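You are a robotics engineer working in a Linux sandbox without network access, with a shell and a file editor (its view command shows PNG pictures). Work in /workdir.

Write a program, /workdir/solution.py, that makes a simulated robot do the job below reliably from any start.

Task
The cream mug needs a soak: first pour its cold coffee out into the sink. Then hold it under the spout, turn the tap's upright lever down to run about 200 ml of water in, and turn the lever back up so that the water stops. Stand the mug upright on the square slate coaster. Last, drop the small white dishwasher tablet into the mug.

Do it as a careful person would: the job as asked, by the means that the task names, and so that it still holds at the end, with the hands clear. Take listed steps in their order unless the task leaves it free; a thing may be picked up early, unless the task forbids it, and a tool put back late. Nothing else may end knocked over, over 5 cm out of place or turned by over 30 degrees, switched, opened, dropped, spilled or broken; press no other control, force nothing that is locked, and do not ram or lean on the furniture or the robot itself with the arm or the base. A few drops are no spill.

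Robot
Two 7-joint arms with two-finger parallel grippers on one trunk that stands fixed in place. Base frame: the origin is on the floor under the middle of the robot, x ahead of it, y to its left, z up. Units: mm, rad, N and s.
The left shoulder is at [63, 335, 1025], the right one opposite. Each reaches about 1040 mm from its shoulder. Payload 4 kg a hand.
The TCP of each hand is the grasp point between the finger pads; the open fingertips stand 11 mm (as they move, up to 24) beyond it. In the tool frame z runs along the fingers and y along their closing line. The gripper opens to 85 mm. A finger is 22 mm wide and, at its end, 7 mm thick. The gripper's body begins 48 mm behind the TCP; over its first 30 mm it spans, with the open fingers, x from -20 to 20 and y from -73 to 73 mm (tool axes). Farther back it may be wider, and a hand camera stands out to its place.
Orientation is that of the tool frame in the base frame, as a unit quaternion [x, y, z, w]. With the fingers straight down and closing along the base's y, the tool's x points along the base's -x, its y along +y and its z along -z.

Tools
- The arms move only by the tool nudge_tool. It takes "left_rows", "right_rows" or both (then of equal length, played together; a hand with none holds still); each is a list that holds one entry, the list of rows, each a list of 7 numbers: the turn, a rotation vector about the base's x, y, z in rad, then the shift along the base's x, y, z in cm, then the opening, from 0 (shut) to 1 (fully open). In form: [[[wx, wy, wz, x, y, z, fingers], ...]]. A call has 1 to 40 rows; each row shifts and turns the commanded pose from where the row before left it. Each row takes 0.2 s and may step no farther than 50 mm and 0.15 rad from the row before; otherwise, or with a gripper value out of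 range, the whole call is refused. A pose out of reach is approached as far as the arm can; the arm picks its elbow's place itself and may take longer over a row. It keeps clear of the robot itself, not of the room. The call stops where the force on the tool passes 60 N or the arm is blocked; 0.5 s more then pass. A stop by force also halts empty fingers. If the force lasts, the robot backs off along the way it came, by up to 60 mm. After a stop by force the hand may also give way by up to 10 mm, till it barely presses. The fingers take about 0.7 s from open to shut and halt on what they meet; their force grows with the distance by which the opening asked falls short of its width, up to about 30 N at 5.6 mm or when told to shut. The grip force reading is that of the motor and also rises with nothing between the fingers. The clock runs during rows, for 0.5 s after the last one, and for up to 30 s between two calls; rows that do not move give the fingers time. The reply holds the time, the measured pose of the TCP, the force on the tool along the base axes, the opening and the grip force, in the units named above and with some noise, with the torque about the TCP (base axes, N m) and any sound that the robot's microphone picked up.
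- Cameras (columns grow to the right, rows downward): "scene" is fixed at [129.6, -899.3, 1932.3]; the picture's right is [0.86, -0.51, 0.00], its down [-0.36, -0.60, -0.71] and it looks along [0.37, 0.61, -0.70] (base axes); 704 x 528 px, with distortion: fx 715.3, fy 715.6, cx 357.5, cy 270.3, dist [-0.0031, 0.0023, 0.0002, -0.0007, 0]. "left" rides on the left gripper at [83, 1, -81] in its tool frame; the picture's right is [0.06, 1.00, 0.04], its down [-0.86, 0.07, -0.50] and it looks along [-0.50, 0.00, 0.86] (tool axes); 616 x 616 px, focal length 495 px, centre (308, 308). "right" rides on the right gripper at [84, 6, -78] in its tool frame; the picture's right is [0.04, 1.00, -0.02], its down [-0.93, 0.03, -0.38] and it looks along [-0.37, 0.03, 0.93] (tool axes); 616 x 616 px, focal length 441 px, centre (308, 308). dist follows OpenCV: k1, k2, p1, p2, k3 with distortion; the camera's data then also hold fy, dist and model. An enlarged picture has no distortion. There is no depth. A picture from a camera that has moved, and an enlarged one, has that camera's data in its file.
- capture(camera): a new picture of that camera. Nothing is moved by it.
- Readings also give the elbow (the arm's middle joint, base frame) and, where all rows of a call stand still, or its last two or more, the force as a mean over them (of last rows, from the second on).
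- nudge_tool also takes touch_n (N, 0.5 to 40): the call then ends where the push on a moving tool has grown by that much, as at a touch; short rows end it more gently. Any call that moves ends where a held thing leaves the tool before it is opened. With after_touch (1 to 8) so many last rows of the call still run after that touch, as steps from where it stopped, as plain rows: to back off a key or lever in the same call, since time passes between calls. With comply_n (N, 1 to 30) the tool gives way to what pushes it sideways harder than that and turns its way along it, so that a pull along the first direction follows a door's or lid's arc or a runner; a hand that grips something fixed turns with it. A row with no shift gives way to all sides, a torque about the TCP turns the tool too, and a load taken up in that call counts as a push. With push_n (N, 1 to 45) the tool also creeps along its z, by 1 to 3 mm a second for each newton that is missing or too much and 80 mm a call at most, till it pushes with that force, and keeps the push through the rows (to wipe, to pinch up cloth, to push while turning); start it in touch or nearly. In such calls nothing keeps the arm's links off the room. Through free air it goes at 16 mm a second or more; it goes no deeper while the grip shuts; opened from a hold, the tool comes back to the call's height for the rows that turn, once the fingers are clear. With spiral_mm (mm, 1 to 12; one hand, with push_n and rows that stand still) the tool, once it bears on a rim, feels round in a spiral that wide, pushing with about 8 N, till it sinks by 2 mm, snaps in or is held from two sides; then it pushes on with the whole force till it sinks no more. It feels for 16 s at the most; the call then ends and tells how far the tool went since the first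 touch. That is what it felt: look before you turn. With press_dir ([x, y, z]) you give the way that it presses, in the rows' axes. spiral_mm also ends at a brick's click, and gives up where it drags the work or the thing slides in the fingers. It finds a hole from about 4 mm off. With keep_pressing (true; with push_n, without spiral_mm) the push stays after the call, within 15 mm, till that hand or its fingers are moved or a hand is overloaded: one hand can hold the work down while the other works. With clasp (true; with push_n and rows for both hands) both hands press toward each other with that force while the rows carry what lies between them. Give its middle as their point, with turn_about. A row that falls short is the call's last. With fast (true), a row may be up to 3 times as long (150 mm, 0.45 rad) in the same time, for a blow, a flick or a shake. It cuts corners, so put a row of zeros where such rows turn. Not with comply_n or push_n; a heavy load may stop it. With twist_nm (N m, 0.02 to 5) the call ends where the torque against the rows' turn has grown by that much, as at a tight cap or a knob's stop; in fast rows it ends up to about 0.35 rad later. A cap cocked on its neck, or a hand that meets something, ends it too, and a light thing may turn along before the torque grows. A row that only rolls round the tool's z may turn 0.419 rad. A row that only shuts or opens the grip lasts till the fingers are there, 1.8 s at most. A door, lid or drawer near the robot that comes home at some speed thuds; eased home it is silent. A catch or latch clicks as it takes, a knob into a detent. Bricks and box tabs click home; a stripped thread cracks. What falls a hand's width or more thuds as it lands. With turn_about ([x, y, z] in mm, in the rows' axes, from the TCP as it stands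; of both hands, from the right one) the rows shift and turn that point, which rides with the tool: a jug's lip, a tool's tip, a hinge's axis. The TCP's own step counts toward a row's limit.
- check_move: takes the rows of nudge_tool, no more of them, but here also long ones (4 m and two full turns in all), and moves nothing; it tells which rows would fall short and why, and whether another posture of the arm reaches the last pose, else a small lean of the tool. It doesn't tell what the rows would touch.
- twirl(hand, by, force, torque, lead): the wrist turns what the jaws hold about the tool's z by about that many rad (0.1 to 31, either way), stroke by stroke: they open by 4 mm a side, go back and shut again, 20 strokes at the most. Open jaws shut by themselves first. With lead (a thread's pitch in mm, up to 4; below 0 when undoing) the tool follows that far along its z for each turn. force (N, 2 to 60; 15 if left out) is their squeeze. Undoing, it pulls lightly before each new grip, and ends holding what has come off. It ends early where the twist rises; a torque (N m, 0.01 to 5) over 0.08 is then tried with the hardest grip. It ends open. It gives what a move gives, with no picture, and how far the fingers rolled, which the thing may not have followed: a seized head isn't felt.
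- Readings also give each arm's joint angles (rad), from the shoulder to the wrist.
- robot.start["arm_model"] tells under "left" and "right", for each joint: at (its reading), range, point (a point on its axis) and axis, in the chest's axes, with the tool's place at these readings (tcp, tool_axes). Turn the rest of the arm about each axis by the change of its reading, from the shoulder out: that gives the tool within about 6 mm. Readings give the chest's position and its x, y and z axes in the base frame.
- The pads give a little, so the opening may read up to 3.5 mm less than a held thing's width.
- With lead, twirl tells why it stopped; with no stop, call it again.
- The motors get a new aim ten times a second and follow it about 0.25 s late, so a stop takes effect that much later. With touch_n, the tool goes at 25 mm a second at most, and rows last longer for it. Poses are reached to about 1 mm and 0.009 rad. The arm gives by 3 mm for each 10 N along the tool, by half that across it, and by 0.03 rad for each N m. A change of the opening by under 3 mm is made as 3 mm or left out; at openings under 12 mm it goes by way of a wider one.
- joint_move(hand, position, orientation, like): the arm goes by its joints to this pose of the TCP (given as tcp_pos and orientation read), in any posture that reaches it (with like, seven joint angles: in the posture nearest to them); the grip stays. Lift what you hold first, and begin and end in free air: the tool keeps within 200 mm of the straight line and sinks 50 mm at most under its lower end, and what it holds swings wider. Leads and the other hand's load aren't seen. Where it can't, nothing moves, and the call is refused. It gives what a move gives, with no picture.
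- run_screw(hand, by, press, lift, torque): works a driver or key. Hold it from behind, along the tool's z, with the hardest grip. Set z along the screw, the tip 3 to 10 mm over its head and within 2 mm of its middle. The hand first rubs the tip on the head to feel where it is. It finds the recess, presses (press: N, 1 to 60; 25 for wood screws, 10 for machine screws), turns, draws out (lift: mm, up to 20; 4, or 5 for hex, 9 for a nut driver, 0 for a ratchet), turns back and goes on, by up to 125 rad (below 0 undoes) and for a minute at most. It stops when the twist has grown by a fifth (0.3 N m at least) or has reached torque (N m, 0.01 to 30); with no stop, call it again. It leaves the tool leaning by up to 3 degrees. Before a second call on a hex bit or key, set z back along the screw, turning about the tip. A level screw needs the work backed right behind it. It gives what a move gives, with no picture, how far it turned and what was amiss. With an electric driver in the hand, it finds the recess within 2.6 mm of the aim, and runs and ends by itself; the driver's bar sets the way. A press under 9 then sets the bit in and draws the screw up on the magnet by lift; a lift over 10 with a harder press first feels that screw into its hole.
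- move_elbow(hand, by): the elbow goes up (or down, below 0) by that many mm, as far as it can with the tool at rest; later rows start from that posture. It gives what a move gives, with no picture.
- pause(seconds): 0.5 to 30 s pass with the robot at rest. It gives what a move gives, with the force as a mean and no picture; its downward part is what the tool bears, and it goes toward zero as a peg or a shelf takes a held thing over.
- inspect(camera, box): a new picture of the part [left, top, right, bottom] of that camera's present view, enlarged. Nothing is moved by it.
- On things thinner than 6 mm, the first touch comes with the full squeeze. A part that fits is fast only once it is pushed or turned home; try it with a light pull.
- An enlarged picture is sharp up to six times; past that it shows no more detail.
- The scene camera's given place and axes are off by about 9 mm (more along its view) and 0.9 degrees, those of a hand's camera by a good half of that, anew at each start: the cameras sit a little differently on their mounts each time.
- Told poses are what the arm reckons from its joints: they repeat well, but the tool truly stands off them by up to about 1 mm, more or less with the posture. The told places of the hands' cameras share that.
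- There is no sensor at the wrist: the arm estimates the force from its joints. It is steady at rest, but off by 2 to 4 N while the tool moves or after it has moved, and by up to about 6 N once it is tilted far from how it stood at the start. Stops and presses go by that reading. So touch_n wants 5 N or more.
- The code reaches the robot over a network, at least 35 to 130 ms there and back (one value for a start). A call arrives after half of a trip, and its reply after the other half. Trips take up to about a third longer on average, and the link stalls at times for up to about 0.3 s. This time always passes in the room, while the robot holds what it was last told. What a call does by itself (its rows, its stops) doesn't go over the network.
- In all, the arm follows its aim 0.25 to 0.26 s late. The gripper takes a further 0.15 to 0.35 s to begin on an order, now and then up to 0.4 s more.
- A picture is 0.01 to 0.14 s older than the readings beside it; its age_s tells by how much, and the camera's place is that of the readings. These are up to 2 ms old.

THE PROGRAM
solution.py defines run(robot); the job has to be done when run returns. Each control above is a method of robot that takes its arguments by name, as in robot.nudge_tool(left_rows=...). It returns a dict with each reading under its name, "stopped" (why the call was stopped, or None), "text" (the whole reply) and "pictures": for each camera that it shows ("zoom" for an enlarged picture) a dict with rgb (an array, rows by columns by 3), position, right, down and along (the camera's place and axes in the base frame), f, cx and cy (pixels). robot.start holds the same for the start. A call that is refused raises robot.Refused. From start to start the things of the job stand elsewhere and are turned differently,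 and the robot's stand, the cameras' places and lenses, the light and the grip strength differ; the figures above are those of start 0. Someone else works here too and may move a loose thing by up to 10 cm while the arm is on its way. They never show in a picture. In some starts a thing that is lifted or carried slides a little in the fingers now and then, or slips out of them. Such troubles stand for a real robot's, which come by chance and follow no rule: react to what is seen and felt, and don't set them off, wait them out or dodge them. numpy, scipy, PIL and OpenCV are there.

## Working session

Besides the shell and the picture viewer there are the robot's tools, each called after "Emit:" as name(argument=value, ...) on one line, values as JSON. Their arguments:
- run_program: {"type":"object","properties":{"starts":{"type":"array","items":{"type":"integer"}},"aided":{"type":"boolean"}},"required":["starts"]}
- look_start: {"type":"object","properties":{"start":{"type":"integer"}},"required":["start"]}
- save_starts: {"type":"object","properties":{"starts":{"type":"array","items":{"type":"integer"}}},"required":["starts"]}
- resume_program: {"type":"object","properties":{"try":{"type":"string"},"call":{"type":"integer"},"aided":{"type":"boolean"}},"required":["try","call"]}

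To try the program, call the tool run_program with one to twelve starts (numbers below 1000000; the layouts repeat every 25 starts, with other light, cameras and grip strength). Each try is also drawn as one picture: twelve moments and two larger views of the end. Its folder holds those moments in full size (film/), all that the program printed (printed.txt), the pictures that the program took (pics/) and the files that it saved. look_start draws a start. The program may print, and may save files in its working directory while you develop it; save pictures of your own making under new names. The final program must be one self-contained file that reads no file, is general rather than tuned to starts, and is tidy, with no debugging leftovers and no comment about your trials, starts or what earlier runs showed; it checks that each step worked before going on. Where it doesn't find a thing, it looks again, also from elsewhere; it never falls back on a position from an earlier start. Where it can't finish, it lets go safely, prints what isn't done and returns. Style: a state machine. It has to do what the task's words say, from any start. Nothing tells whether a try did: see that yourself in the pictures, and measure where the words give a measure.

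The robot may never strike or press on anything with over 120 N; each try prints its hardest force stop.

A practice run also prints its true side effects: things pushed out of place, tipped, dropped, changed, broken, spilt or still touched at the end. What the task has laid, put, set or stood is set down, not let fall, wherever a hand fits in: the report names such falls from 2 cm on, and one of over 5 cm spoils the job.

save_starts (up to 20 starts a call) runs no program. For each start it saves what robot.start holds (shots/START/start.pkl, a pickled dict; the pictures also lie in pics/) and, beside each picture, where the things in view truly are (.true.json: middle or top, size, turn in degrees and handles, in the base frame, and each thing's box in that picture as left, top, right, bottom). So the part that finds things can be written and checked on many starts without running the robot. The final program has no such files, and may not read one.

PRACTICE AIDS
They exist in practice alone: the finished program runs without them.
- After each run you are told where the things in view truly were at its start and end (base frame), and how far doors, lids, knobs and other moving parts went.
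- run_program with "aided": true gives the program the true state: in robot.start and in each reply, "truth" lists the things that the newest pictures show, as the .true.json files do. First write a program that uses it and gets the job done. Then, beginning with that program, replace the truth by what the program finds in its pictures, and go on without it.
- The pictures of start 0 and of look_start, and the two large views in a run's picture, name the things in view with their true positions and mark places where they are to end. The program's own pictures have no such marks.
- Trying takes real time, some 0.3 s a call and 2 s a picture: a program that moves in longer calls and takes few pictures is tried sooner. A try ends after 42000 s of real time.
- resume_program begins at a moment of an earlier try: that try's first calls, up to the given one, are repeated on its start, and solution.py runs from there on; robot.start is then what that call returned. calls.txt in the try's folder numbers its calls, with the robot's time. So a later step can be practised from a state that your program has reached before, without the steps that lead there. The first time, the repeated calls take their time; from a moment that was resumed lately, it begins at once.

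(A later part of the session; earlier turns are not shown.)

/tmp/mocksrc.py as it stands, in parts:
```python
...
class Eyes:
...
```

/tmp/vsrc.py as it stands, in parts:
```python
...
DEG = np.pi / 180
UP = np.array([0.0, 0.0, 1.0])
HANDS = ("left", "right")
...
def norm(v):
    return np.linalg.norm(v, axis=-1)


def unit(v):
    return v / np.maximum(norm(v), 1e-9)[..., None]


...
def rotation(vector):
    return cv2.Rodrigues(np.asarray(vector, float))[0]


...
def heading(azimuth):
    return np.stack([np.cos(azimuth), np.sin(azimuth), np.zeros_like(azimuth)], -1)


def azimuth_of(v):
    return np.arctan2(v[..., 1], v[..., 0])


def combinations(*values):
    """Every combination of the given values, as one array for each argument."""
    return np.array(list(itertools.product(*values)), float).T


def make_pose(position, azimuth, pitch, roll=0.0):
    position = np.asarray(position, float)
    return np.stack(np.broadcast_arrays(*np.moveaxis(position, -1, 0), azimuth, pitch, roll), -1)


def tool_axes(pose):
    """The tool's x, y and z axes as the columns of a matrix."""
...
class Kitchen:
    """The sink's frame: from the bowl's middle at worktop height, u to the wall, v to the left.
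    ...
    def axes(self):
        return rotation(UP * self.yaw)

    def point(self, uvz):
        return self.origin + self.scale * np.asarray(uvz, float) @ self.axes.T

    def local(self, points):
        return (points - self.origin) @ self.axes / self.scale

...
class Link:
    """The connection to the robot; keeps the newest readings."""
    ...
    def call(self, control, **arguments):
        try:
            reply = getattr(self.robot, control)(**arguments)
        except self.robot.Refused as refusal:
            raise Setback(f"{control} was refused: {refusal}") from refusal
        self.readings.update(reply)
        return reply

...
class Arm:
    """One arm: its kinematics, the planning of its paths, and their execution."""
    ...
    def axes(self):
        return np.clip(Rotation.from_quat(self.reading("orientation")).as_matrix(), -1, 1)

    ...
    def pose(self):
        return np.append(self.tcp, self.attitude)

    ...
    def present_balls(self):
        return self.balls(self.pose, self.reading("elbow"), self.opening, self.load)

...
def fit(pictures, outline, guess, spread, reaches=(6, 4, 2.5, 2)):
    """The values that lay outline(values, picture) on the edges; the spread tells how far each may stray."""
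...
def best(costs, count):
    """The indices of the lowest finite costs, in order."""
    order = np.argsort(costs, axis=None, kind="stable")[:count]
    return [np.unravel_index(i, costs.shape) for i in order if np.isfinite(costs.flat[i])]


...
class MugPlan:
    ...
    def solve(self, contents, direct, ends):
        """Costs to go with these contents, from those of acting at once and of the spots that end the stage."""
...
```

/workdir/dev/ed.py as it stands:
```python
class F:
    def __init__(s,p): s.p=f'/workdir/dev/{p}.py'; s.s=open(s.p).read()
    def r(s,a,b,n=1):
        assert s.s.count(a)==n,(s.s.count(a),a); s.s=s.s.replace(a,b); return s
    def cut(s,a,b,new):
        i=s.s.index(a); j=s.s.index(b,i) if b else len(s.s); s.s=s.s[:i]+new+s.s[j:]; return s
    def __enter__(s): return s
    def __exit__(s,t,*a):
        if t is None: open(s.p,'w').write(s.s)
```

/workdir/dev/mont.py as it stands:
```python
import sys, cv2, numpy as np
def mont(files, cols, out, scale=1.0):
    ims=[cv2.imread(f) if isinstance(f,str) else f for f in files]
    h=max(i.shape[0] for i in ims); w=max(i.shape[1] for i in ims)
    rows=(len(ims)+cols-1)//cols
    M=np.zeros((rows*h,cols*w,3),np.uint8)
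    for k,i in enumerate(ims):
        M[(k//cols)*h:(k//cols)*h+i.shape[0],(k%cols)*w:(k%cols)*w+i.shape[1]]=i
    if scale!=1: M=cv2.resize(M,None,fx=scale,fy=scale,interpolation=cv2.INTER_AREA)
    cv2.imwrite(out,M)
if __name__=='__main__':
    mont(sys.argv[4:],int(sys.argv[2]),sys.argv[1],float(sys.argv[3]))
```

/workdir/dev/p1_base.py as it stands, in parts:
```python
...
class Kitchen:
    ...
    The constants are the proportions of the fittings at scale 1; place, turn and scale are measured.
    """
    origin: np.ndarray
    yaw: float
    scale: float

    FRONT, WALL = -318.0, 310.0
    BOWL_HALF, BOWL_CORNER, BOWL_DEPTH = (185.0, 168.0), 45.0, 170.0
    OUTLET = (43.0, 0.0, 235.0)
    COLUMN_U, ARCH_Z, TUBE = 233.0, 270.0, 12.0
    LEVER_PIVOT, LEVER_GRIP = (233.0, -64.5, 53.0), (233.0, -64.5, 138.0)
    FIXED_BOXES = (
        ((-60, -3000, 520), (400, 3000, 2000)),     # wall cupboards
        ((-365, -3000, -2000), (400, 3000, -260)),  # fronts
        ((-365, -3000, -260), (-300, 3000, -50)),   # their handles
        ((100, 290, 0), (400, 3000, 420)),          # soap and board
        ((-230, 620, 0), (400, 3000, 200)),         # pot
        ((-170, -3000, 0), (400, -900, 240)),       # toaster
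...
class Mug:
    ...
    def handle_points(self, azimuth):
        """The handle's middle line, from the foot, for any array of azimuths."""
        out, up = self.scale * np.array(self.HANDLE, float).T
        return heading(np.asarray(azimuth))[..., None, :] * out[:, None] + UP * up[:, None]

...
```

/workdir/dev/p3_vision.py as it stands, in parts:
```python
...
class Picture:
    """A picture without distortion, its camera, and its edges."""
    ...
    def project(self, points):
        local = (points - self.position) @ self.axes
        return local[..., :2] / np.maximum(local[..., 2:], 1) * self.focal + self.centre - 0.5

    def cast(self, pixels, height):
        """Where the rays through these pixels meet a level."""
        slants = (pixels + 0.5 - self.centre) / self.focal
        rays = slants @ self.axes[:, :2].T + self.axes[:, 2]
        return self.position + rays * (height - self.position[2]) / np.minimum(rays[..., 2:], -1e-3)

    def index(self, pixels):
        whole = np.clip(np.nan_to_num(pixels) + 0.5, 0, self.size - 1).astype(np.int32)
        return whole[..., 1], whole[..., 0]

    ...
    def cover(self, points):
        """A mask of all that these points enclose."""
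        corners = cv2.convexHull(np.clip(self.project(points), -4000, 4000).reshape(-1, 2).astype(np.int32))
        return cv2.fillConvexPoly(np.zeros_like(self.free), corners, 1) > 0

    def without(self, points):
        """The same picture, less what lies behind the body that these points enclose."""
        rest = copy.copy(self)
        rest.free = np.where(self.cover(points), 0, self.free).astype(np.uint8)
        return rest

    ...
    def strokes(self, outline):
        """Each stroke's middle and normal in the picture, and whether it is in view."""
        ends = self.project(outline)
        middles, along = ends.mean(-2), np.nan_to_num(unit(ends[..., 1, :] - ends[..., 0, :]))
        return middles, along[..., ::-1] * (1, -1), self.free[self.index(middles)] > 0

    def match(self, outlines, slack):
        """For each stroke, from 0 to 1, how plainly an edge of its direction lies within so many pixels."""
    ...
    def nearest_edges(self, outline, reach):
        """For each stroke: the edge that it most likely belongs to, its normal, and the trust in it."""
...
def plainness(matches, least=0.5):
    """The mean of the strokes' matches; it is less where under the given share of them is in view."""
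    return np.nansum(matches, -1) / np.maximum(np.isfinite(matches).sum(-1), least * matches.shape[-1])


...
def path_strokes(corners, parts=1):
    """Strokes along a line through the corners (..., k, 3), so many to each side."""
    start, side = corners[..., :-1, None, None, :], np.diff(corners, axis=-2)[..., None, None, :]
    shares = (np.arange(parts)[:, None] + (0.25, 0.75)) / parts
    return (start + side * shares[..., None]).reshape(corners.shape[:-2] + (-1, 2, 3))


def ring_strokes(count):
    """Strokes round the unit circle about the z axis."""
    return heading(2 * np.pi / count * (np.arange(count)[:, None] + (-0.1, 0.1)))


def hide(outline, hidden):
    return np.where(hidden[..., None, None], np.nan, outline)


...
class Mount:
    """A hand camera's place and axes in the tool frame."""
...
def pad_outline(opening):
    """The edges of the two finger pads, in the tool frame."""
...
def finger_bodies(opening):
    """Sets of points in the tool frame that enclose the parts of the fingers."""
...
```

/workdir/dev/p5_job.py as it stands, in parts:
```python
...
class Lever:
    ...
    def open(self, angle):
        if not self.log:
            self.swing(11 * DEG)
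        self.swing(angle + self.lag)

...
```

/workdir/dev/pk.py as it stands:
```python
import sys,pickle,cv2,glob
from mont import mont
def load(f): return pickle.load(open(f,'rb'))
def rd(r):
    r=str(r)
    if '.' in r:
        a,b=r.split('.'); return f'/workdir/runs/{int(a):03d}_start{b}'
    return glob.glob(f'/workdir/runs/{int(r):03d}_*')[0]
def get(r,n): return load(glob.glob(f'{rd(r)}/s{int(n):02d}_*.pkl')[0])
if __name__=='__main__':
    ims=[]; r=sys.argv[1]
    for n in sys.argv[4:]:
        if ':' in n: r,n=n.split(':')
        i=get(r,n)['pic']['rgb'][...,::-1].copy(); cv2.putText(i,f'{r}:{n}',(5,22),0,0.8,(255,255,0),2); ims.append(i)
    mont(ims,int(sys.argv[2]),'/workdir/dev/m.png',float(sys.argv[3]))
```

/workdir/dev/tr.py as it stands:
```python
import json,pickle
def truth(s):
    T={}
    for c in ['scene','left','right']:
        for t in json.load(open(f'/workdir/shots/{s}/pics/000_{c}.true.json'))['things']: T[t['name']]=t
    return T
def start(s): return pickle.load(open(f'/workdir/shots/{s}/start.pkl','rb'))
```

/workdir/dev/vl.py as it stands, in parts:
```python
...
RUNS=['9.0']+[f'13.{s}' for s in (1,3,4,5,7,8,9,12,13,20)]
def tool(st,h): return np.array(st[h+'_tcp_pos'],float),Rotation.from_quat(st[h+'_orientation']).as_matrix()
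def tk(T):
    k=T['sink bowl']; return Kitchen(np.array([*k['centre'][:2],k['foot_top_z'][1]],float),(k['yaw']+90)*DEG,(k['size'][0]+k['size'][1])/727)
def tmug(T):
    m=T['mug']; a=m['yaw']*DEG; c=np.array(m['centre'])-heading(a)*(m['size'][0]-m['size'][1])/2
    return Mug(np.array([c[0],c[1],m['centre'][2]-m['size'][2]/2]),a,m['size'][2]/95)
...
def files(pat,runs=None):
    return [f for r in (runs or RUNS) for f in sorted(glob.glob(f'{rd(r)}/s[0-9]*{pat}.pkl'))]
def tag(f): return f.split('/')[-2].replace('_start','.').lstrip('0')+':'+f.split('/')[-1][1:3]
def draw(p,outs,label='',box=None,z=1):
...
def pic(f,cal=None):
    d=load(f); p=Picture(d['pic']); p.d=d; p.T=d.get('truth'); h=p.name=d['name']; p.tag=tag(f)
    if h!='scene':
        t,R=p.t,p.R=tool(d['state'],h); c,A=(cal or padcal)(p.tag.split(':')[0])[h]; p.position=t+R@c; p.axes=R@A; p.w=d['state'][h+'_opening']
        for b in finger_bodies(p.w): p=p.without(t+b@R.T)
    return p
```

View /workdir/dev/m.png

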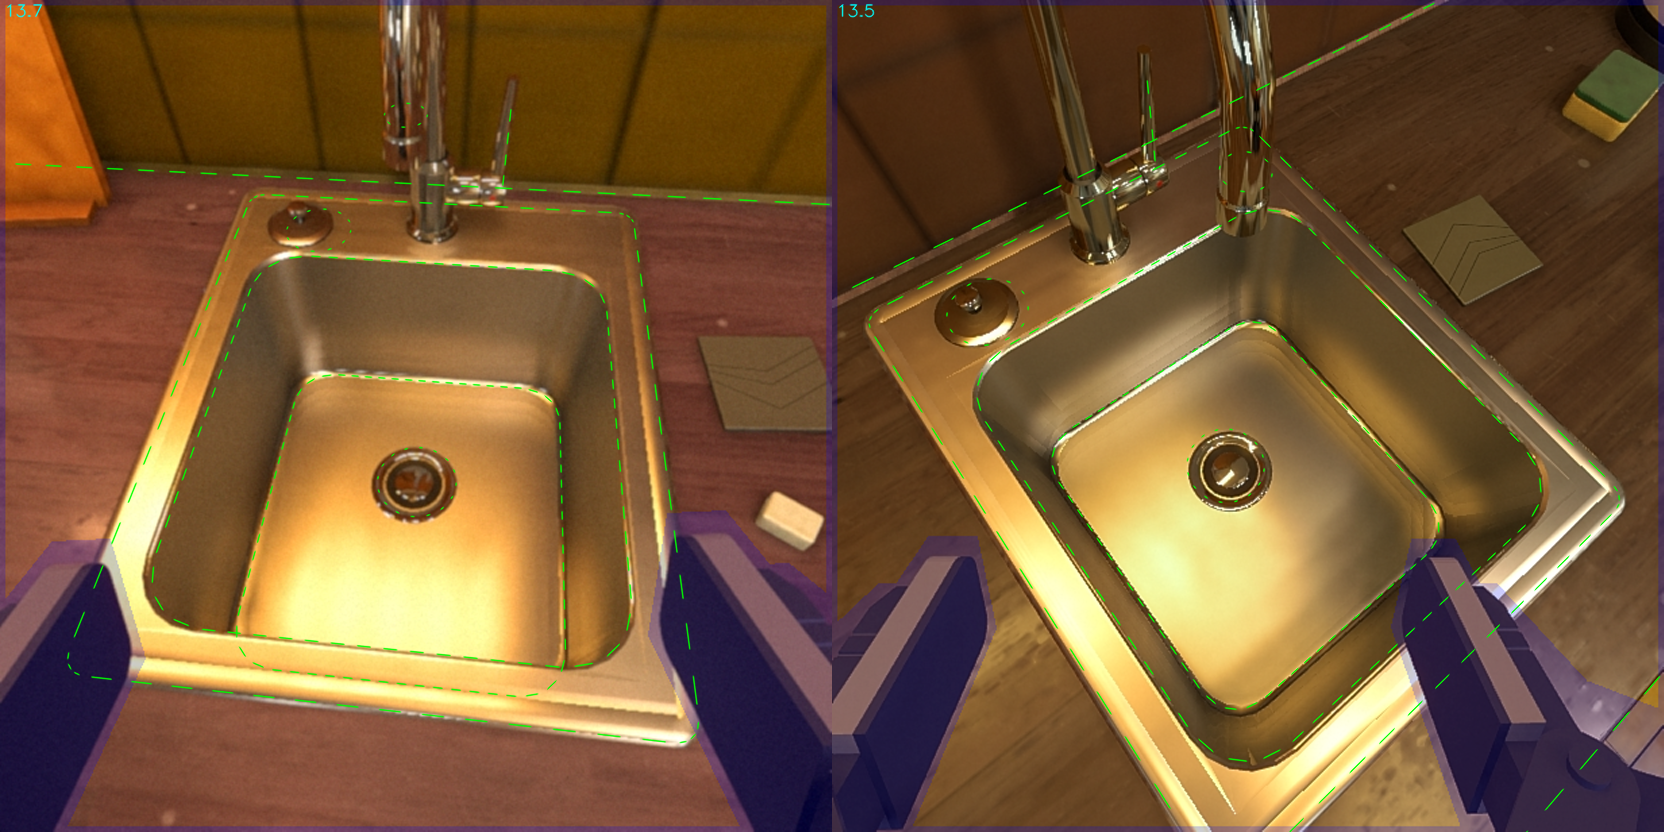

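```bash
cd /workdir/dev; cat > t3.py <<'E'
from vl import *
from scipy.optimize import least_squares
T=get('13.7',1)['truth']
for n in T: print(n,{k:v for k,v in T[n].items() if k not in('name','box')}) if 'tap' in n or 'sink' in n else 0
def rr(u0,u1,vh,r,z,n=14):
    o=[]
    for q,(cu,cv) in enumerate(((u1-r,vh-r),(u0+r,vh-r),(u0+r,r-vh),(u1-r,r-vh))):
        o.append(np.array([cu,cv,z])+r*heading(q*np.pi/2+np.linspace(0,np.pi/2,4)))
    return np.concatenate([path_strokes(c) for c in o]+[path_strokes(np.array([o[i][-1],o[(i+1)%4][0]]),n) for i in range(4)])
s=np.array([-224,280,205,15,2, 187,170,45,1, 170,153,40,-168, 35,45,-170, 224,128,30,4.]); NS=len(s)
def parts(s): return [rr(*s[:5]),rr(-s[5],s[5],*s[6:9]),rr(-s[9],s[9],*s[10:13]),ring_strokes(16)*s[14]+(s[13],0,s[15]),ring_strokes(12)*s[18]+(s[16],s[17],s[19])]
def sink(s,k,p):
    o=np.concatenate(parts(s)); c=k.local(p.position); m=o.mean(1); x=m+(c-m)*(np.maximum(-m[:,2:],0)/(c[2]-m[:,2:]))
    return k.point(hide(o,(m[:,2]<-50)&((abs(x[:,0])>178)|(abs(x[:,1])>160))))
def warp(o,v,p): return p.t+((o-p.t)@p.R@rotation(v[3:]).T+v[:3])@p.R.T
def out(v,p,sh=None):
    k=replace(p.k,origin=p.k.origin+v[:3],yaw=p.k.yaw+v[3],scale=p.k.scale+v[4]); c=v[5:11] if p.name=='left' else v[11:17]
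    return warp(np.concatenate([sink(s if sh is None else sh,k,p),p.t+pad_outline(p.w)@p.R.T]),c,p)
SP=np.array([.4,.4,.4,.004,.001]+[2,2,2,.01,.01,.01]*2)
P=[];V=[]
for r in RUNS:
    ps=[pic(f) for f in files('',[r])[:5]]
    for p in ps:
        p.k=tk(p.T); p.m=p.free; p.free=np.pad(np.ones(p.size[::-1]-8,np.uint8),4)
    P.append(ps); V.append(np.zeros(17))
for it in range(3):
    V=[fit(ps,out,np.zeros(17),SP) for ps in P]
    Fd=[[p.nearest_edges(out(v,p),3) for p in ps] for ps,v in zip(P,V)]
    def res1(sh,v,i):
        R=[np.nan_to_num(((p.strokes(out(v,p,sh))[0]-e)*n).sum(1)*np.sqrt(t)) for p,(e,n,t) in zip(P[i],Fd[i])]
        return np.concatenate(R+[v/SP])
    for _ in range(4):
        H=np.zeros((NS+17*len(P),)*2); g=np.zeros(len(H)); H[:NS,:NS]+=np.eye(NS)*0.02; allr=[]
        for i,v in enumerate(V):
            r0=res1(s,v,i); J=np.column_stack([(res1(s+e,v,i)-r0)/0.01 for e in np.eye(NS)*0.01]+[(res1(s,v+e*SP,i)-r0)/0.01 for e in np.eye(17)*0.01]); J[abs(J).max(1)>30]=0
            w=1/(1+(r0/1.)**2); ix=np.r_[:NS,NS+17*i:NS+17*i+17]; H[np.ix_(ix,ix)]+=J.T*w@J; g[ix]+=J.T*w@r0; allr.append(r0[:-17].reshape(5,-1))
        d=-np.linalg.solve(H,g); s=s+d[:NS]; V=[v+d[NS+17*i:NS+17*i+17]*SP for i,v in enumerate(V)]
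    A=np.concatenate(allr); e=np.cumsum([len(x) for x in parts(s)])
    print(s,[round(np.median(abs(a[a!=0])),2) for a in np.split(A,e,1)])
V=np.array(V); C=np.r_[V[:,5:11],V[:,11:]]; print(V[:,:3].mean(0),V[:,3]/DEG,C[:,:3].mean(0),C[:,:3].std(0),(C[:,3:].mean(0)/DEG).round(2).tolist(),(C[:,3:].std(0)/DEG).round(2).tolist())
for r,ps,v in zip(RUNS,P,V):
    D={}
    for p,c in((ps[0],v[5:11]),(ps[2],v[11:])):
        Q=rotation(c[3:]); D[p.name]=(((p.position-p.t)@p.R-c[:3])@Q,Q.T@p.R.T@p.axes)
    pickle.dump(D,open(f'/tmp/tcal_{r}.pkl','wb'))
E
time python3 t3.py
```

```text
sink bowl {'centre': [610.0, 468.0, 767.0], 'size': [356.0, 392.0, 325.0], 'yaw': -43.0, 'tilt': 0, 'foot_top_z': [605.0, 929.0]}
tap spout {'centre': [719.0, 586.0, 1209.0], 'handles': [[640.0, 501.0, 1172.0]], 'moves': 'turns', 'axis': [0.0, 0.0, 1.0], 'pivot': [773.0, 644.0, 1025.0], 'now': 0.0, 'shut_open': [0.0, 60.0]}
[-224.   280.8  205.    16.4    3.5  187.   171.1   44.8    1.4  168.6  151.7   37.3 -165.4   32.7   44.4 -168.   224.4  127.8   29.8    5. ] [np.float64(0.57), np.float64(0.58), np.float64(0.55), np.float64(1.0), np.float64(1.11), np.float64(0.25)]
[-224.3  281.7  205.1   16.7    4.2  187.3  171.8   45.1    2.1  168.7  151.5   35.7 -165.    30.    44.5 -167.7  224.7  127.9   29.6    5.8] [np.float64(0.52), np.float64(0.45), np.float64(0.56), np.float64(0.53), np.float64(1.08), np.float64(0.25)]
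[-224.8  282.5  205.1   17.     4.3  187.8  171.9   45.7    2.6  168.5  151.3   34.7 -164.2   29.6   44.8 -167.3  224.6  128.2   29.3    6.4] [np.float64(0.48), np.float64(0.42), np.float64(0.57), np.float64(0.34), np.float64(1.0), np.float64(0.25)]
[-0.9  0.5 -0.3] [-0.3  0.4  0.3  0.3  0.3  0.2 -0.4  0.2 -0.   0.3  0.3] [ 0.1 -0.   0.1] [0.3 0.1 0.4] [-0.03, -0.0, -0.04] [0.16, 0.19, 0.47]
real	0m52.625s
user	1m4.992s
sys	0m1.342s
```

```bash
cd /workdir/dev; cat >> p3_vision.py <<'E'
# The sink

def rounded_strokes(front, back, half_width, radius, height):
    """Strokes round a level rectangle with rounded corners."""
    u, v = np.array([back - radius, front + radius]), half_width - radius
    arcs = [np.array([*middle, height]) + radius * heading((quarter + np.linspace(0, 1, 4)) * np.pi / 2)
            for quarter, middle in enumerate(((u[0], v), (u[1], v), (u[1], -v), (u[0], -v)))]
    sides = [path_strokes(np.array([arcs[i - 1][-1], arcs[i][0]]), 14) for i in range(4)]
    return np.concatenate([*map(path_strokes, arcs), *sides])


SINK_RIM, SINK_MOUTH = (-224.8, 282.5, 205.1, 17.0, 4.3), (-187.8, 187.8, 171.9, 45.7, 2.6)
SINK_STROKES = np.concatenate([rounded_strokes(*SINK_RIM), rounded_strokes(*SINK_MOUTH),
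                               rounded_strokes(-168.5, 168.5, 151.3, 34.7, -164.2),
                               44.8 * ring_strokes(16) + (29.6, 0, -167.3)])


def sink_outline(kitchen, picture):
    middles, camera = SINK_STROKES.mean(1), kitchen.local(picture.position)
    at_mouth = middles - (camera - middles) * middles[:, 2:] / (camera[2] - middles[:, 2:])
    hidden = (middles[:, 2] < 0) & np.any(np.abs(at_mouth[:, :2]) > np.subtract(Kitchen.BOWL_HALF, 8), 1)
    return kitchen.point(hide(SINK_STROKES, hidden))


def peaks(scores, count, size):
    """The indices of the highest local maxima, best first."""
    return best(np.where(scores == ndimage.maximum_filter(scores, size), -scores, np.inf), count)


def find_sink(picture):
    """The kitchen as well as one picture tells it, or None. It takes the worktop's height to go with its scale."""
    def kitchen_at(values):
        return Kitchen(np.array([*values[:2], Kitchen.HEIGHT * values[3]]), *values[2:4])

    cell, yaws, scales = 6.0, np.arange(-80, 81, 2.5) * DEG, (0.94, 0.97, 1.0, 1.03, 1.06)
    grid = np.stack(np.meshgrid(np.arange(200, 1400, cell), np.arange(-800, 800, cell), Kitchen.HEIGHT, indexing="ij"), -1)
    scores = np.zeros((len(yaws), len(scales)) + grid.shape[:2])
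    for yaw, score in zip(yaws, scores):
        # Mean edges along lines of either direction, summed over the sides of the rim and the bowl.
        lines = [ndimage.uniform_filter1d(np.nan_to_num(picture.match(
            (grid + np.outer((-3, 3), np.eye(3)[axis])) @ rotation(UP * yaw).T, 2), nan=0.2), 50, axis) for axis in (0, 1)]
        for (i, scale), (front, back, half, _, _) in itertools.product(enumerate(scales), (SINK_RIM, SINK_MOUTH)):
            size = scale * (picture.position[2] - Kitchen.HEIGHT) / (picture.position[2] - Kitchen.HEIGHT * scale)
            for axis, offset in ((0, front), (0, back), (1, half), (1, -half)):
                score[i] += np.roll(lines[1 - axis], -round(offset * size / cell), axis)
    found = []
    for i, j, u, v in peaks(scores, 6, (7, 5, 7, 7)):
        middle = picture.cast(picture.project(rotation(UP * yaws[i]) @ grid[u, v, 0]), Kitchen.HEIGHT * scales[j])
        kitchen = kitchen_at(fit([picture], lambda values, _: sink_outline(kitchen_at(values), picture),
                                 (*middle[:2], yaws[i], scales[j]), (20, 20, 0.05, 0.03), (6, 4, 3)))
        found.append((plainness(picture.match(sink_outline(kitchen, picture), 2), 0.7), kitchen))
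    score, kitchen = max(found, key=lambda pair: pair[0])
    kitchen.dbg = [round(f[0], 2) for f in found]
    return kitchen if score > 0.0 else None


E
python3 - <<'E'
from ed import F
with F('p1_base') as f: f.r("    FRONT, WALL = -318.0, 310.0\n","    HEIGHT, FRONT, WALL = 905.0, -318.0, 310.0\n")
E
cat > t4.py <<'E'
from vl import *
for n in list(range(27))+[30]:
    t=time.time(); p=Picture(start(n)['pictures']['scene']); k=find_sink(p); K=tk(truth(n))
    print(n,round(K.top/K.scale),K.local(k.origin),round((k.yaw-K.yaw)/DEG,1),round(k.scale-K.scale,3),*k.dbg,round(time.time()-t,1))
E
python3 t4.py
```

```text
0 906 [-28.9  -4.9 -17.8] -0.9 -0.018 0.59 0.58 0.59 0.56 0.43 0.39 4.1
1 916 [24.   4.2 -0.3] 0.1 0.012 0.8 0.8 0.8 0.79 0.6 0.59 3.7
2 918 [  4.   -1.3 -10.5] 1.3 0.002 0.61 0.61 0.61 0.61 0.37 0.37 3.6
3 910 [ -8.  -15.2 -13.3] 0.2 -0.009 0.74 0.74 0.75 0.74 0.73 0.62 3.4
4 903 [-22.1 -24.8   4.4] 0.1 0.003 0.77 0.77 0.78 0.77 0.76 0.57 3.7
5 903 [ 4.7 -8.4 -0.7] 0.4 -0.003 0.56 0.56 0.56 0.56 0.56 0.31 3.7
6 902 [  0.1 -14.8  -1.6] -0.2 -0.005 0.76 0.77 0.76 0.74 0.64 0.52 3.8
7 903 [-5.5 26.7  4.3] -0.1 0.002 0.69 0.69 0.69 0.69 0.65 0.52 3.9
8 909 [-8.1 -3.3  1. ] -0.6 0.005 0.75 0.75 0.75 0.76 0.75 0.63 3.7
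9 907 [  4.6 -14.6  -6.4] 0.2 -0.005 0.74 0.75 0.74 0.71 0.74 0.7 3.7
10 905 [ 5.4  2.5 -2.2] 0.2 -0.002 0.78 0.78 0.78 0.78 0.79 0.74 3.8
11 902 [ 2.2  3.4 -1.4] -0.2 -0.005 0.8 0.81 0.8 0.79 0.79 0.79 3.7
12 908 [ -4.5 -20.5  -1.2] -1.0 0.002 0.79 0.79 0.79 0.79 0.35 0.7 3.7
13 918 [  8.7  12.4 -19.7] -0.4 -0.007 0.79 0.77 0.79 0.77 0.79 0.65 3.7
14 911 [-0.5  3.2  1.8] 0.8 0.009 0.83 0.83 0.83 0.83 0.82 0.63 3.7
15 917 [-1.8 11.9 -1. ] 0.6 0.012 0.57 0.58 0.57 0.58 0.36 0.36 3.7
16 900 [ 1.9 -3.6 -4.6] 0.3 -0.011 0.77 0.77 0.74 0.77 0.47 0.47 3.7
17 907 [-19.  -37.8 -26.3] -0.3 -0.026 0.53 0.51 0.52 0.52 0.43 0.34 3.6
18 908 [  8.   -0.9 -14.7] -1.1 -0.014 0.8 0.8 0.8 0.8 0.79 0.52 3.5
19 914 [  4.2   3.  -13.8] 0.2 -0.006 0.57 0.58 0.57 0.56 0.32 0.32 3.5
20 910 [-1.3 -9.4 -9.8] -0.5 -0.005 0.74 0.74 0.71 0.74 0.7 0.73 3.6
21 909 [-22.1   9.6   0.7] 0.1 0.005 0.53 0.53 0.51 0.51 0.24 0.51 3.6
22 913 [  8.9 -13.1  -7.2] -0.7 0.001 0.79 0.79 0.79 0.79 0.79 0.49 3.5
23 918 [  0.9  -7.  -15.5] -0.2 -0.002 0.73 0.71 0.73 0.73 0.6 0.69 3.4
24 911 [-9.4  5.  -8.4] -0.3 -0.002 0.79 0.79 0.79 0.79 0.55 0.47 3.6
25 906 [-0.5  2.2  4.1] -1.1 0.006 0.62 0.62 0.6 0.32 0.38 0.3 3.7
26 916 [29.1 -4.3 -8.8] 0.8 0.003 0.74 0.74 0.73 0.7 0.73 0.52 3.7
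30 903 [ 0.6 11.7 13.3] 0.6 0.013 0.77 0.77 0.77 0.77 0.46 0.46 3.7
```

```bash
cd /workdir/dev; python3 - <<'E'
from ed import F
with F('p1_base') as f:
    f.r("905.0, -318.0","909.0, -318.0")
    f.r("    return np.linalg.norm(v, axis=-1)",'    return np.sqrt(np.einsum("...i,...i", v, v))')
with F('p3_vision') as f:
    f.r("    kitchen.dbg = [round(f[0], 2) for f in found]\n    return kitchen if score > 0.0 else None","    return kitchen if score > 0.47 else None")
    f.r('''    def __init__(self, data):
        self.position''','''    def __init__(self, data, camera="scene"):
        self.camera, self.pads = camera, None
        self.position''')
    f.r("        self.free = np.pad(np.ones(self.size[::-1] - 8, np.uint8), 4)\n","        self.free = self.whole = np.pad(np.ones(self.size[::-1] - 8, np.uint8), 4)\n")
    f.cut("    def cover(self, points)","    @staticmethod\n    def sample",'''    def without(self, bodies, free=None):
        """The same picture, less what lies behind these bodies; a body is a set of points that enclose it."""
        rest = copy.copy(self)
        rest.free = (self.free if free is None else free).copy()
        for points in bodies:
            if np.min((points - self.position) @ self.axes[:, 2]) > 3:
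                corners = np.clip(self.project(points), -9000, 9000).reshape(-1, 2).astype(np.int32)
                cv2.fillConvexPoly(rest.free, cv2.convexHull(corners), 0)
        return rest

''')
    f.s+='''class Eyes:
    """Takes the pictures. It masks the robot in them and corrects for how each camera sits off its told pose."""

    def __init__(self, link, arms):
        self.link, self.arms = link, arms
        self.errors = {camera: np.zeros(6) for camera in (*HANDS, "scene")}     # shift and turn in the camera's axes
        self.mounts = {}
        for hand, arm in arms.items():
            picture = Picture(link.call("capture", camera=hand)["pictures"][hand])
            self.mounts[hand] = Mount((picture.position - arm.tcp) @ arm.axes, arm.axes.T @ picture.axes)

    def snap(self, camera):
        return self.corrected(Picture(self.link.call("capture", camera=camera)["pictures"][camera], camera))

    def corrected(self, picture):
        error = self.errors[picture.camera]
        picture.position, picture.axes = picture.position + picture.axes @ error[:3], picture.axes @ rotation(error[3:])
        disc, bodies = heading(np.arange(12) * np.pi / 6) @ picture.axes.T, []
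        for hand, arm in self.arms.items():
            if hand == picture.camera:
                picture.pads = arm.tcp + pad_outline(arm.opening) @ arm.axes.T
            else:
                bodies += [ball[:3] + (ball[3] + 8) * disc for ball in arm.present_balls()]
            bodies += [arm.tcp + body @ arm.axes.T for body in finger_bodies(arm.opening)]
        return picture.without(bodies)

    @staticmethod
    def as_seen(outline, picture, error):
        """Where the outline seems to be for a camera with this error."""
        local = ((outline - picture.position) @ picture.axes - error[:3]) @ rotation(error[3:])
        return picture.position + local @ picture.axes.T

    def pad_error(self, pictures):
        """A hand camera's error as far as the sight of its own finger pads tells it."""
        shifts = combinations(np.arange(-13, 13.1, 1), np.arange(-14, 14.1, 1), np.arange(-15, 16, 2.5)).T
        scores = sum(plainness(p.match(p.pads - (shifts @ p.axes.T)[:, None, None], 3)) for p in pictures)
        shift = shifts[np.argmax(scores - 0.0003 * norm(shifts) ** 2)]
        return fit(pictures, lambda error, p: self.as_seen(p.pads, p, error), (*shift, 0, 0, 0), (5, 5, 5, *[0.005] * 3))

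    def measure_kitchen(self, pictures, guess):
        """Fits the sink and both hand cameras' errors to these pictures; None if they don't show the sink."""
        bare = [picture.without([], picture.whole) for picture in pictures]
        errors = {hand: self.pad_error([p for p in bare if p.camera == hand]) for hand in HANDS}

        def kitchen_at(values):
            return Kitchen(guess.origin + values[:3], guess.yaw + values[3], guess.scale + values[4])

        def outline(values, picture):
            strokes = picture.pads if picture in bare else sink_outline(kitchen_at(values), picture)
            return self.as_seen(strokes, picture, np.reshape(values[5:], (2, 6))[HANDS.index(picture.camera)])

        tries = combinations(*[np.arange(-56, 57, 8)] * 2, np.arange(-36, 37, 12), (-DEG, DEG), (-0.02, 0, 0.02)).T
        tries[:, 4] += tries[:, 2] / Kitchen.HEIGHT
        outlines = np.array([kitchen_at(values).point(SINK_STROKES[:136:2]) for values in tries])
        scores = sum(plainness(p.match(self.as_seen(outlines, p, errors[p.camera]), 4)) for p in pictures)
        values = fit(pictures + bare, outline, np.concatenate([tries[np.argmax(scores)], *errors.values()]),
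                     (30, 30, 30, 0.05, 0.05, *(5, 5, 5, 0.005, 0.005, 0.005) * 2), (8, 5, 3, 2.5, 2, 2))
        self.dbg = [round(float(plainness(p.match(outline(values, p), 2), 0.3)), 2) for p in pictures + bare]
        if np.median([plainness(p.match(outline(values, p), 2), 0.3) for p in pictures]) < 0.5:
            return None
        for hand, error in zip(HANDS, values[5:].reshape(2, 6)):
            self.errors[hand] += error
        return kitchen_at(values)

    def align_scene(self, picture, seen, kitchen):
        """Finds the scene camera's error from the kitchen as its picture had it and as it truly is."""
        shift = (kitchen.point(seen.local(picture.position)) - picture.position) @ picture.axes
        self.errors["scene"] += fit([picture], lambda error, p: self.as_seen(sink_outline(kitchen, p), p, error),
                                    (*shift, *(kitchen.yaw - seen.yaw) * picture.axes[2]), (9, 9, 9, 0.01, 0.01, 0.01))


'''
E
cat >> vl.py <<'E'
class Replay:
    class Refused(Exception): pass
    def __init__(s,r):
        s.start=load(rd(r)+'/start.pkl'); s.cur=None; s.link=Link(s); s.arms={h:Arm(s.link,h) for h in HANDS}; s.eyes=Eyes(s.link,s.arms); s.r=r
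    def capture(s,camera): return s.start if s.cur is None else {'pictures':{camera:s.cur['pic']}}
    def pic(s,f):
        if isinstance(f,int): f=glob.glob(f'{rd(s.r)}/s{f:02d}_*.pkl')[0]
        d=s.cur=load(f); s.link.readings.update(d['state'])
        for a in s.arms.values():
            R=a.axes; p=make_pose(a.tcp,azimuth_of(R[:,2]+R[:,0]*(R[2,2]<-0.99)),np.arcsin(-R[2,2])); x=R[:,0]@tool_axes(p); p[5]=np.arctan2(x[1],x[0]); a.attitude=p[3:]
        p=s.eyes.snap(d['name']); p.T=d.get('truth'); p.tag=tag(f); p.d=d; p.file=f.split('/')[-1]
        if d['name']!='scene': p.t,p.R=tool(d['state'],d['name']); p.w=d['state'][d['name']+'_opening']
        return p
def surveyed(r):
    R=Replay(r); R.eyes.errors,k=load(f'/tmp/sv_{r}.pkl'); R.k=Kitchen(*k); return R
E
cat > t5.py <<'E'
from vl import *
for r in RUNS:
    R=Replay(r); t=time.time(); sp=R.eyes.snap('scene'); k0=find_sink(sp); ps=[R.pic(n) for n in (1,2,3,4,5)]; K=tk(ps[0].T)
    k=R.eyes.measure_kitchen(ps,k0); R.eyes.align_scene(sp,k0,k)
    print(r,K.local(k.origin),round((k.yaw-K.yaw)/DEG,1),round(k.scale-K.scale,3),R.eyes.dbg,round(time.time()-t,1),[(e*[1,1,1,57,57,57]) for e in R.eyes.errors.values()][2])
    pickle.dump((R.eyes.errors,(k.origin,k.yaw,k.scale)),open(f'/tmp/sv_{r}.pkl','wb'))
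E
python3 t5.py
```

```text
9.0 [ 1.8  1.2 -2.5] -0.3 0.002 [0.75, 0.73, 0.77, 0.76, 0.76, 0.81, 0.8, 0.65, 0.85, 0.74] 9.1 [ 35.3 -25.7 -23.1  -0.   -0.5  -0.8]
13.1 [-1.6 -0.8 -0.6] 0.4 0.002 [0.79, 0.78, 0.83, 0.82, 0.76, 0.81, 0.82, 0.85, 0.86, 0.8] 9.0 [-16.3   6.5  -1.1  -0.2  -0.1  -0.3]
13.3 [-0.8  0.3 -0.4] 0.3 0.002 [0.85, 0.83, 0.81, 0.79, 0.7, 0.85, 0.87, 0.85, 0.84, 0.7] 9.5 [ 18.3 -16.4  -5.1   0.1  -0.6  -0.8]
13.4 [-1.9  1.1 -2.4] 0.3 0.004 [0.85, 0.84, 0.79, 0.79, 0.7, 0.75, 0.77, 0.77, 0.83, 0.71] 9.7 [-19.7   9.4  -3.5  -0.2  -0.3  -0. ]
13.5 [-1.5  0.8 -2. ] 0.4 0.0 [0.83, 0.82, 0.84, 0.84, 0.82, 0.89, 0.89, 0.68, 0.87, 0.88] 10.0 [-5.  -2.6  2.2  0.  -0.1 -0.2]
13.7 [-1.3  1.2 -1.1] 0.1 -0.0 [0.79, 0.76, 0.77, 0.75, 0.75, 0.84, 0.81, 0.81, 0.8, 0.77] 10.0 [ 10.6  21.  -15.3   0.   -0.1  -0.3]
13.8 [ 0.6  0.6 -2.2] -0.7 0.006 [0.78, 0.77, 0.79, 0.78, 0.72, 0.76, 0.8, 0.66, 0.8, 0.76] 10.3 [-1.   0.3  8.2  0.   0.4  0. ]
13.9 [-2.5  0.9 -0.9] 0.1 -0.0 [0.79, 0.78, 0.82, 0.79, 0.8, 0.83, 0.84, 0.82, 0.83, 0.82] 10.1 [-13.5 -14.6  -4.7  -0.    0.1   0.1]
13.12 [-1.8  1.3  0.5] 0.2 0.0 [0.84, 0.84, 0.82, 0.81, 0.74, 0.86, 0.85, 0.76, 0.85, 0.81] 10.2 [  4.3  10.2 -12.8  -0.1  -0.7  -0.9]
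13.13 [-0.9  2.  -0.6] 0.4 0.002 [0.83, 0.82, 0.8, 0.79, 0.73, 0.87, 0.83, 0.41, 0.78, 0.82] 10.4 [ 15.6  -5.5 -20.3  -0.   -0.9  -1. ]
13.20 [-2.6  0.1  0.5] 0.4 -0.002 [0.85, 0.83, 0.86, 0.84, 0.77, 0.87, 0.89, 0.8, 0.89, 0.87] 10.1 [ -1.  -15.2  -1.7  -0.1   0.   -0.4]
```

```bash
cd /workdir/dev; python3 - <<'E'
from ed import F
with F('p3_vision') as f:
    f.r('''def hide(outline, hidden):''','''def tube_strokes(middle, radius, picture):
    """Both sides of a round bar, as the camera sees them, from strokes along its middle."""
    side = radius * unit(np.cross(np.diff(middle, axis=-2), middle - picture.position))
    return np.concatenate([middle + side, middle - side], -3)


def hide(outline, hidden):''')
E
cat > t2.py <<'E'
from vl import *
ims=[]
def tap(k,p,zo=213,za=268,r=13,uo=43):
    b=(233-uo)/2; a=np.linspace(0,np.pi,13)
    c=np.vstack([(233,0,100),(233,0,180),np.c_[uo+b+b*np.cos(a),0*a,za+b*np.sin(a)],(uo,0,zo)])
    return np.concatenate([tube_strokes(k.point(path_strokes(c,2)),r*k.scale,p),k.point(ring_strokes(12)*r+(uo,0,zo)),tube_strokes(k.point(path_strokes(np.array([(233,-62,70),(233,-66,165)]),8)),5.3,p)])
for r,n,sc in (('13.1',1,0),('13.1',3,0),('13.5',1,0),('13.20',7,1),('13.12',7,1),('13.7',7,1)):
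    R=surveyed(r); p=R.pic(n); k=R.k; p.rgb=(255*(p.rgb/255)**0.7).astype(np.uint8)
    ims.append(draw(p,[tap(k,p)],p.tag,(p.project(k.point((130,-20,190 if not sc else 230))),115),500))
mont(ims,3,'m.png')
E
python3 t2.py
```

```text
(no output)
```

View /workdir/dev/m.png

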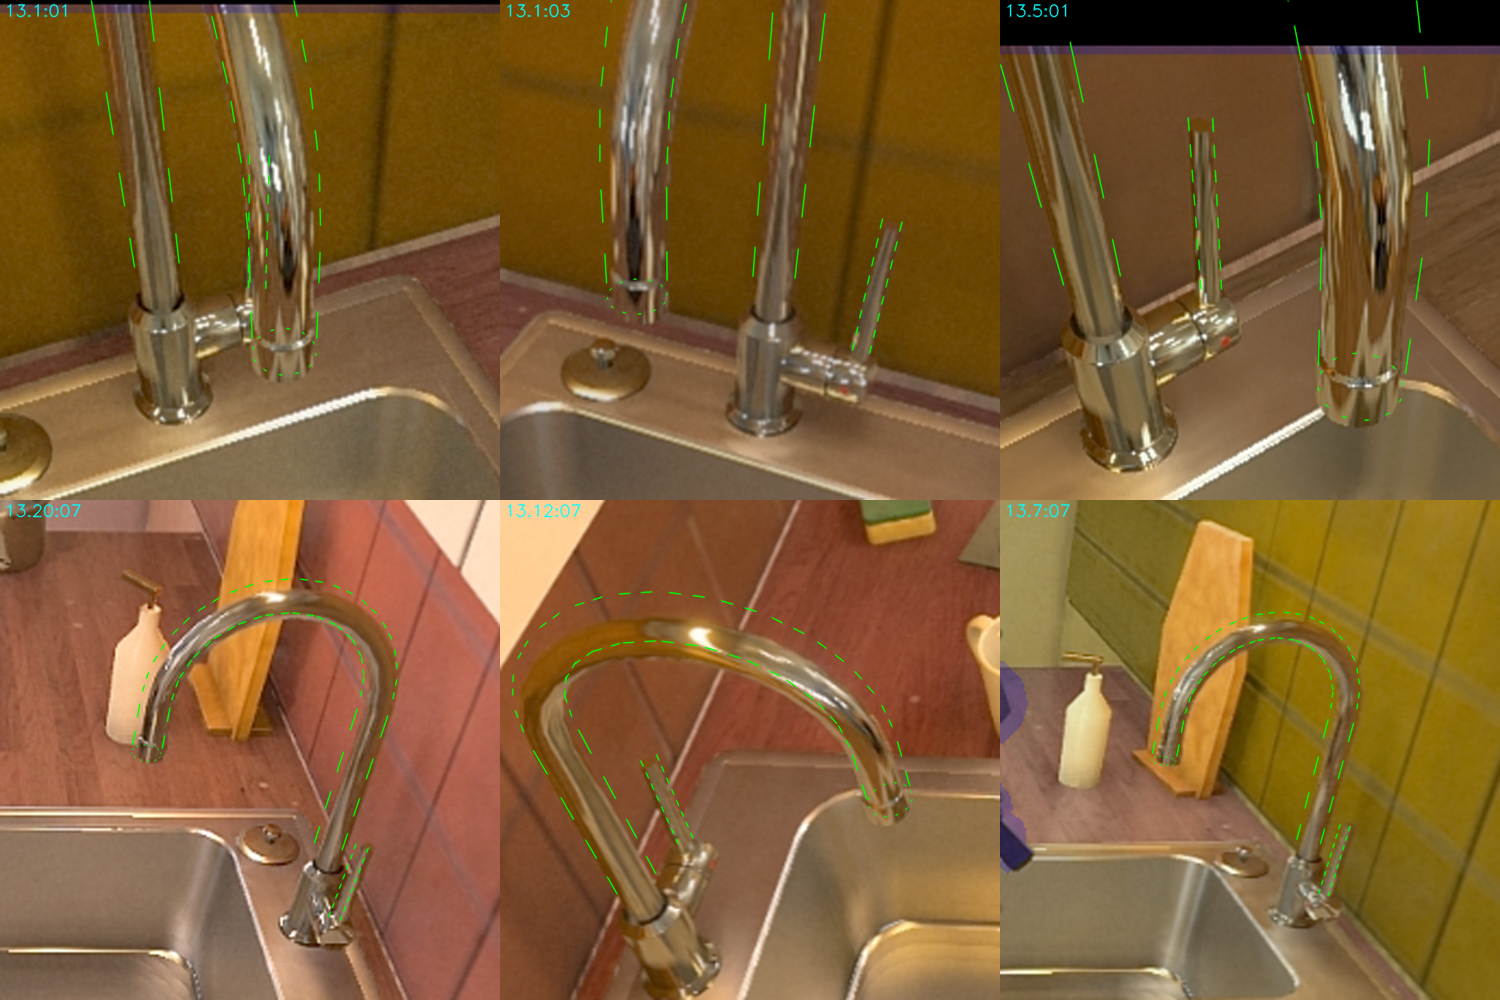

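```bash
cd /workdir/dev; sed -i 's/OUTLET = (43.0, 0.0, 235.0)/OUTLET = (43.0, 0.0, 211.0)/; s/233.0, 270.0, 12.0/233.0, 256.0, 12.0/' p1_base.py
cat > t2.py <<'E'
from vl import *
print({(truth(n).get('tap spout',{}).get('now'),truth(n).get('tap lever',{}).get('now'),truth(n).get('dishwasher tablet',{}).get('tilt'),truth(n).get('dishwasher tablet',{}).get('size',[0]*3)[2]) for n in list(range(27))+[30]})
ims=[]
def mo(m,p):
    s=m.scale
    return np.concatenate([m.rim+ring_strokes(24)*39*s,m.rim+ring_strokes(24)*35*s,m.foot+ring_strokes(24)*39*s,m.foot+UP*6+ring_strokes(24)*35*s,tube_strokes(path_strokes(np.array([m.foot,m.rim]),6),39*s,p),path_strokes(m.foot+m.handle_points(m.handle),2)])
for r,n in (('13.7',6),('13.7',8),('13.5',9),('13.4',15),('13.4',17),('13.13',9),('13.13',14),('13.3',9)):
    R=surveyed(r); p=R.pic(n); k=R.k; m=tmug(p.T); d=norm(m.rim-p.position)
    ims.append(draw(p,[mo(m,p)],p.tag,(p.project(m.foot+60*UP),85*p.focal[0]/d),400))
mont(ims,4,'m.png')
E
python3 t2.py
```

```text
{(0.0, None, 0, 16.0), (None, None, 0, 16.0)}
```

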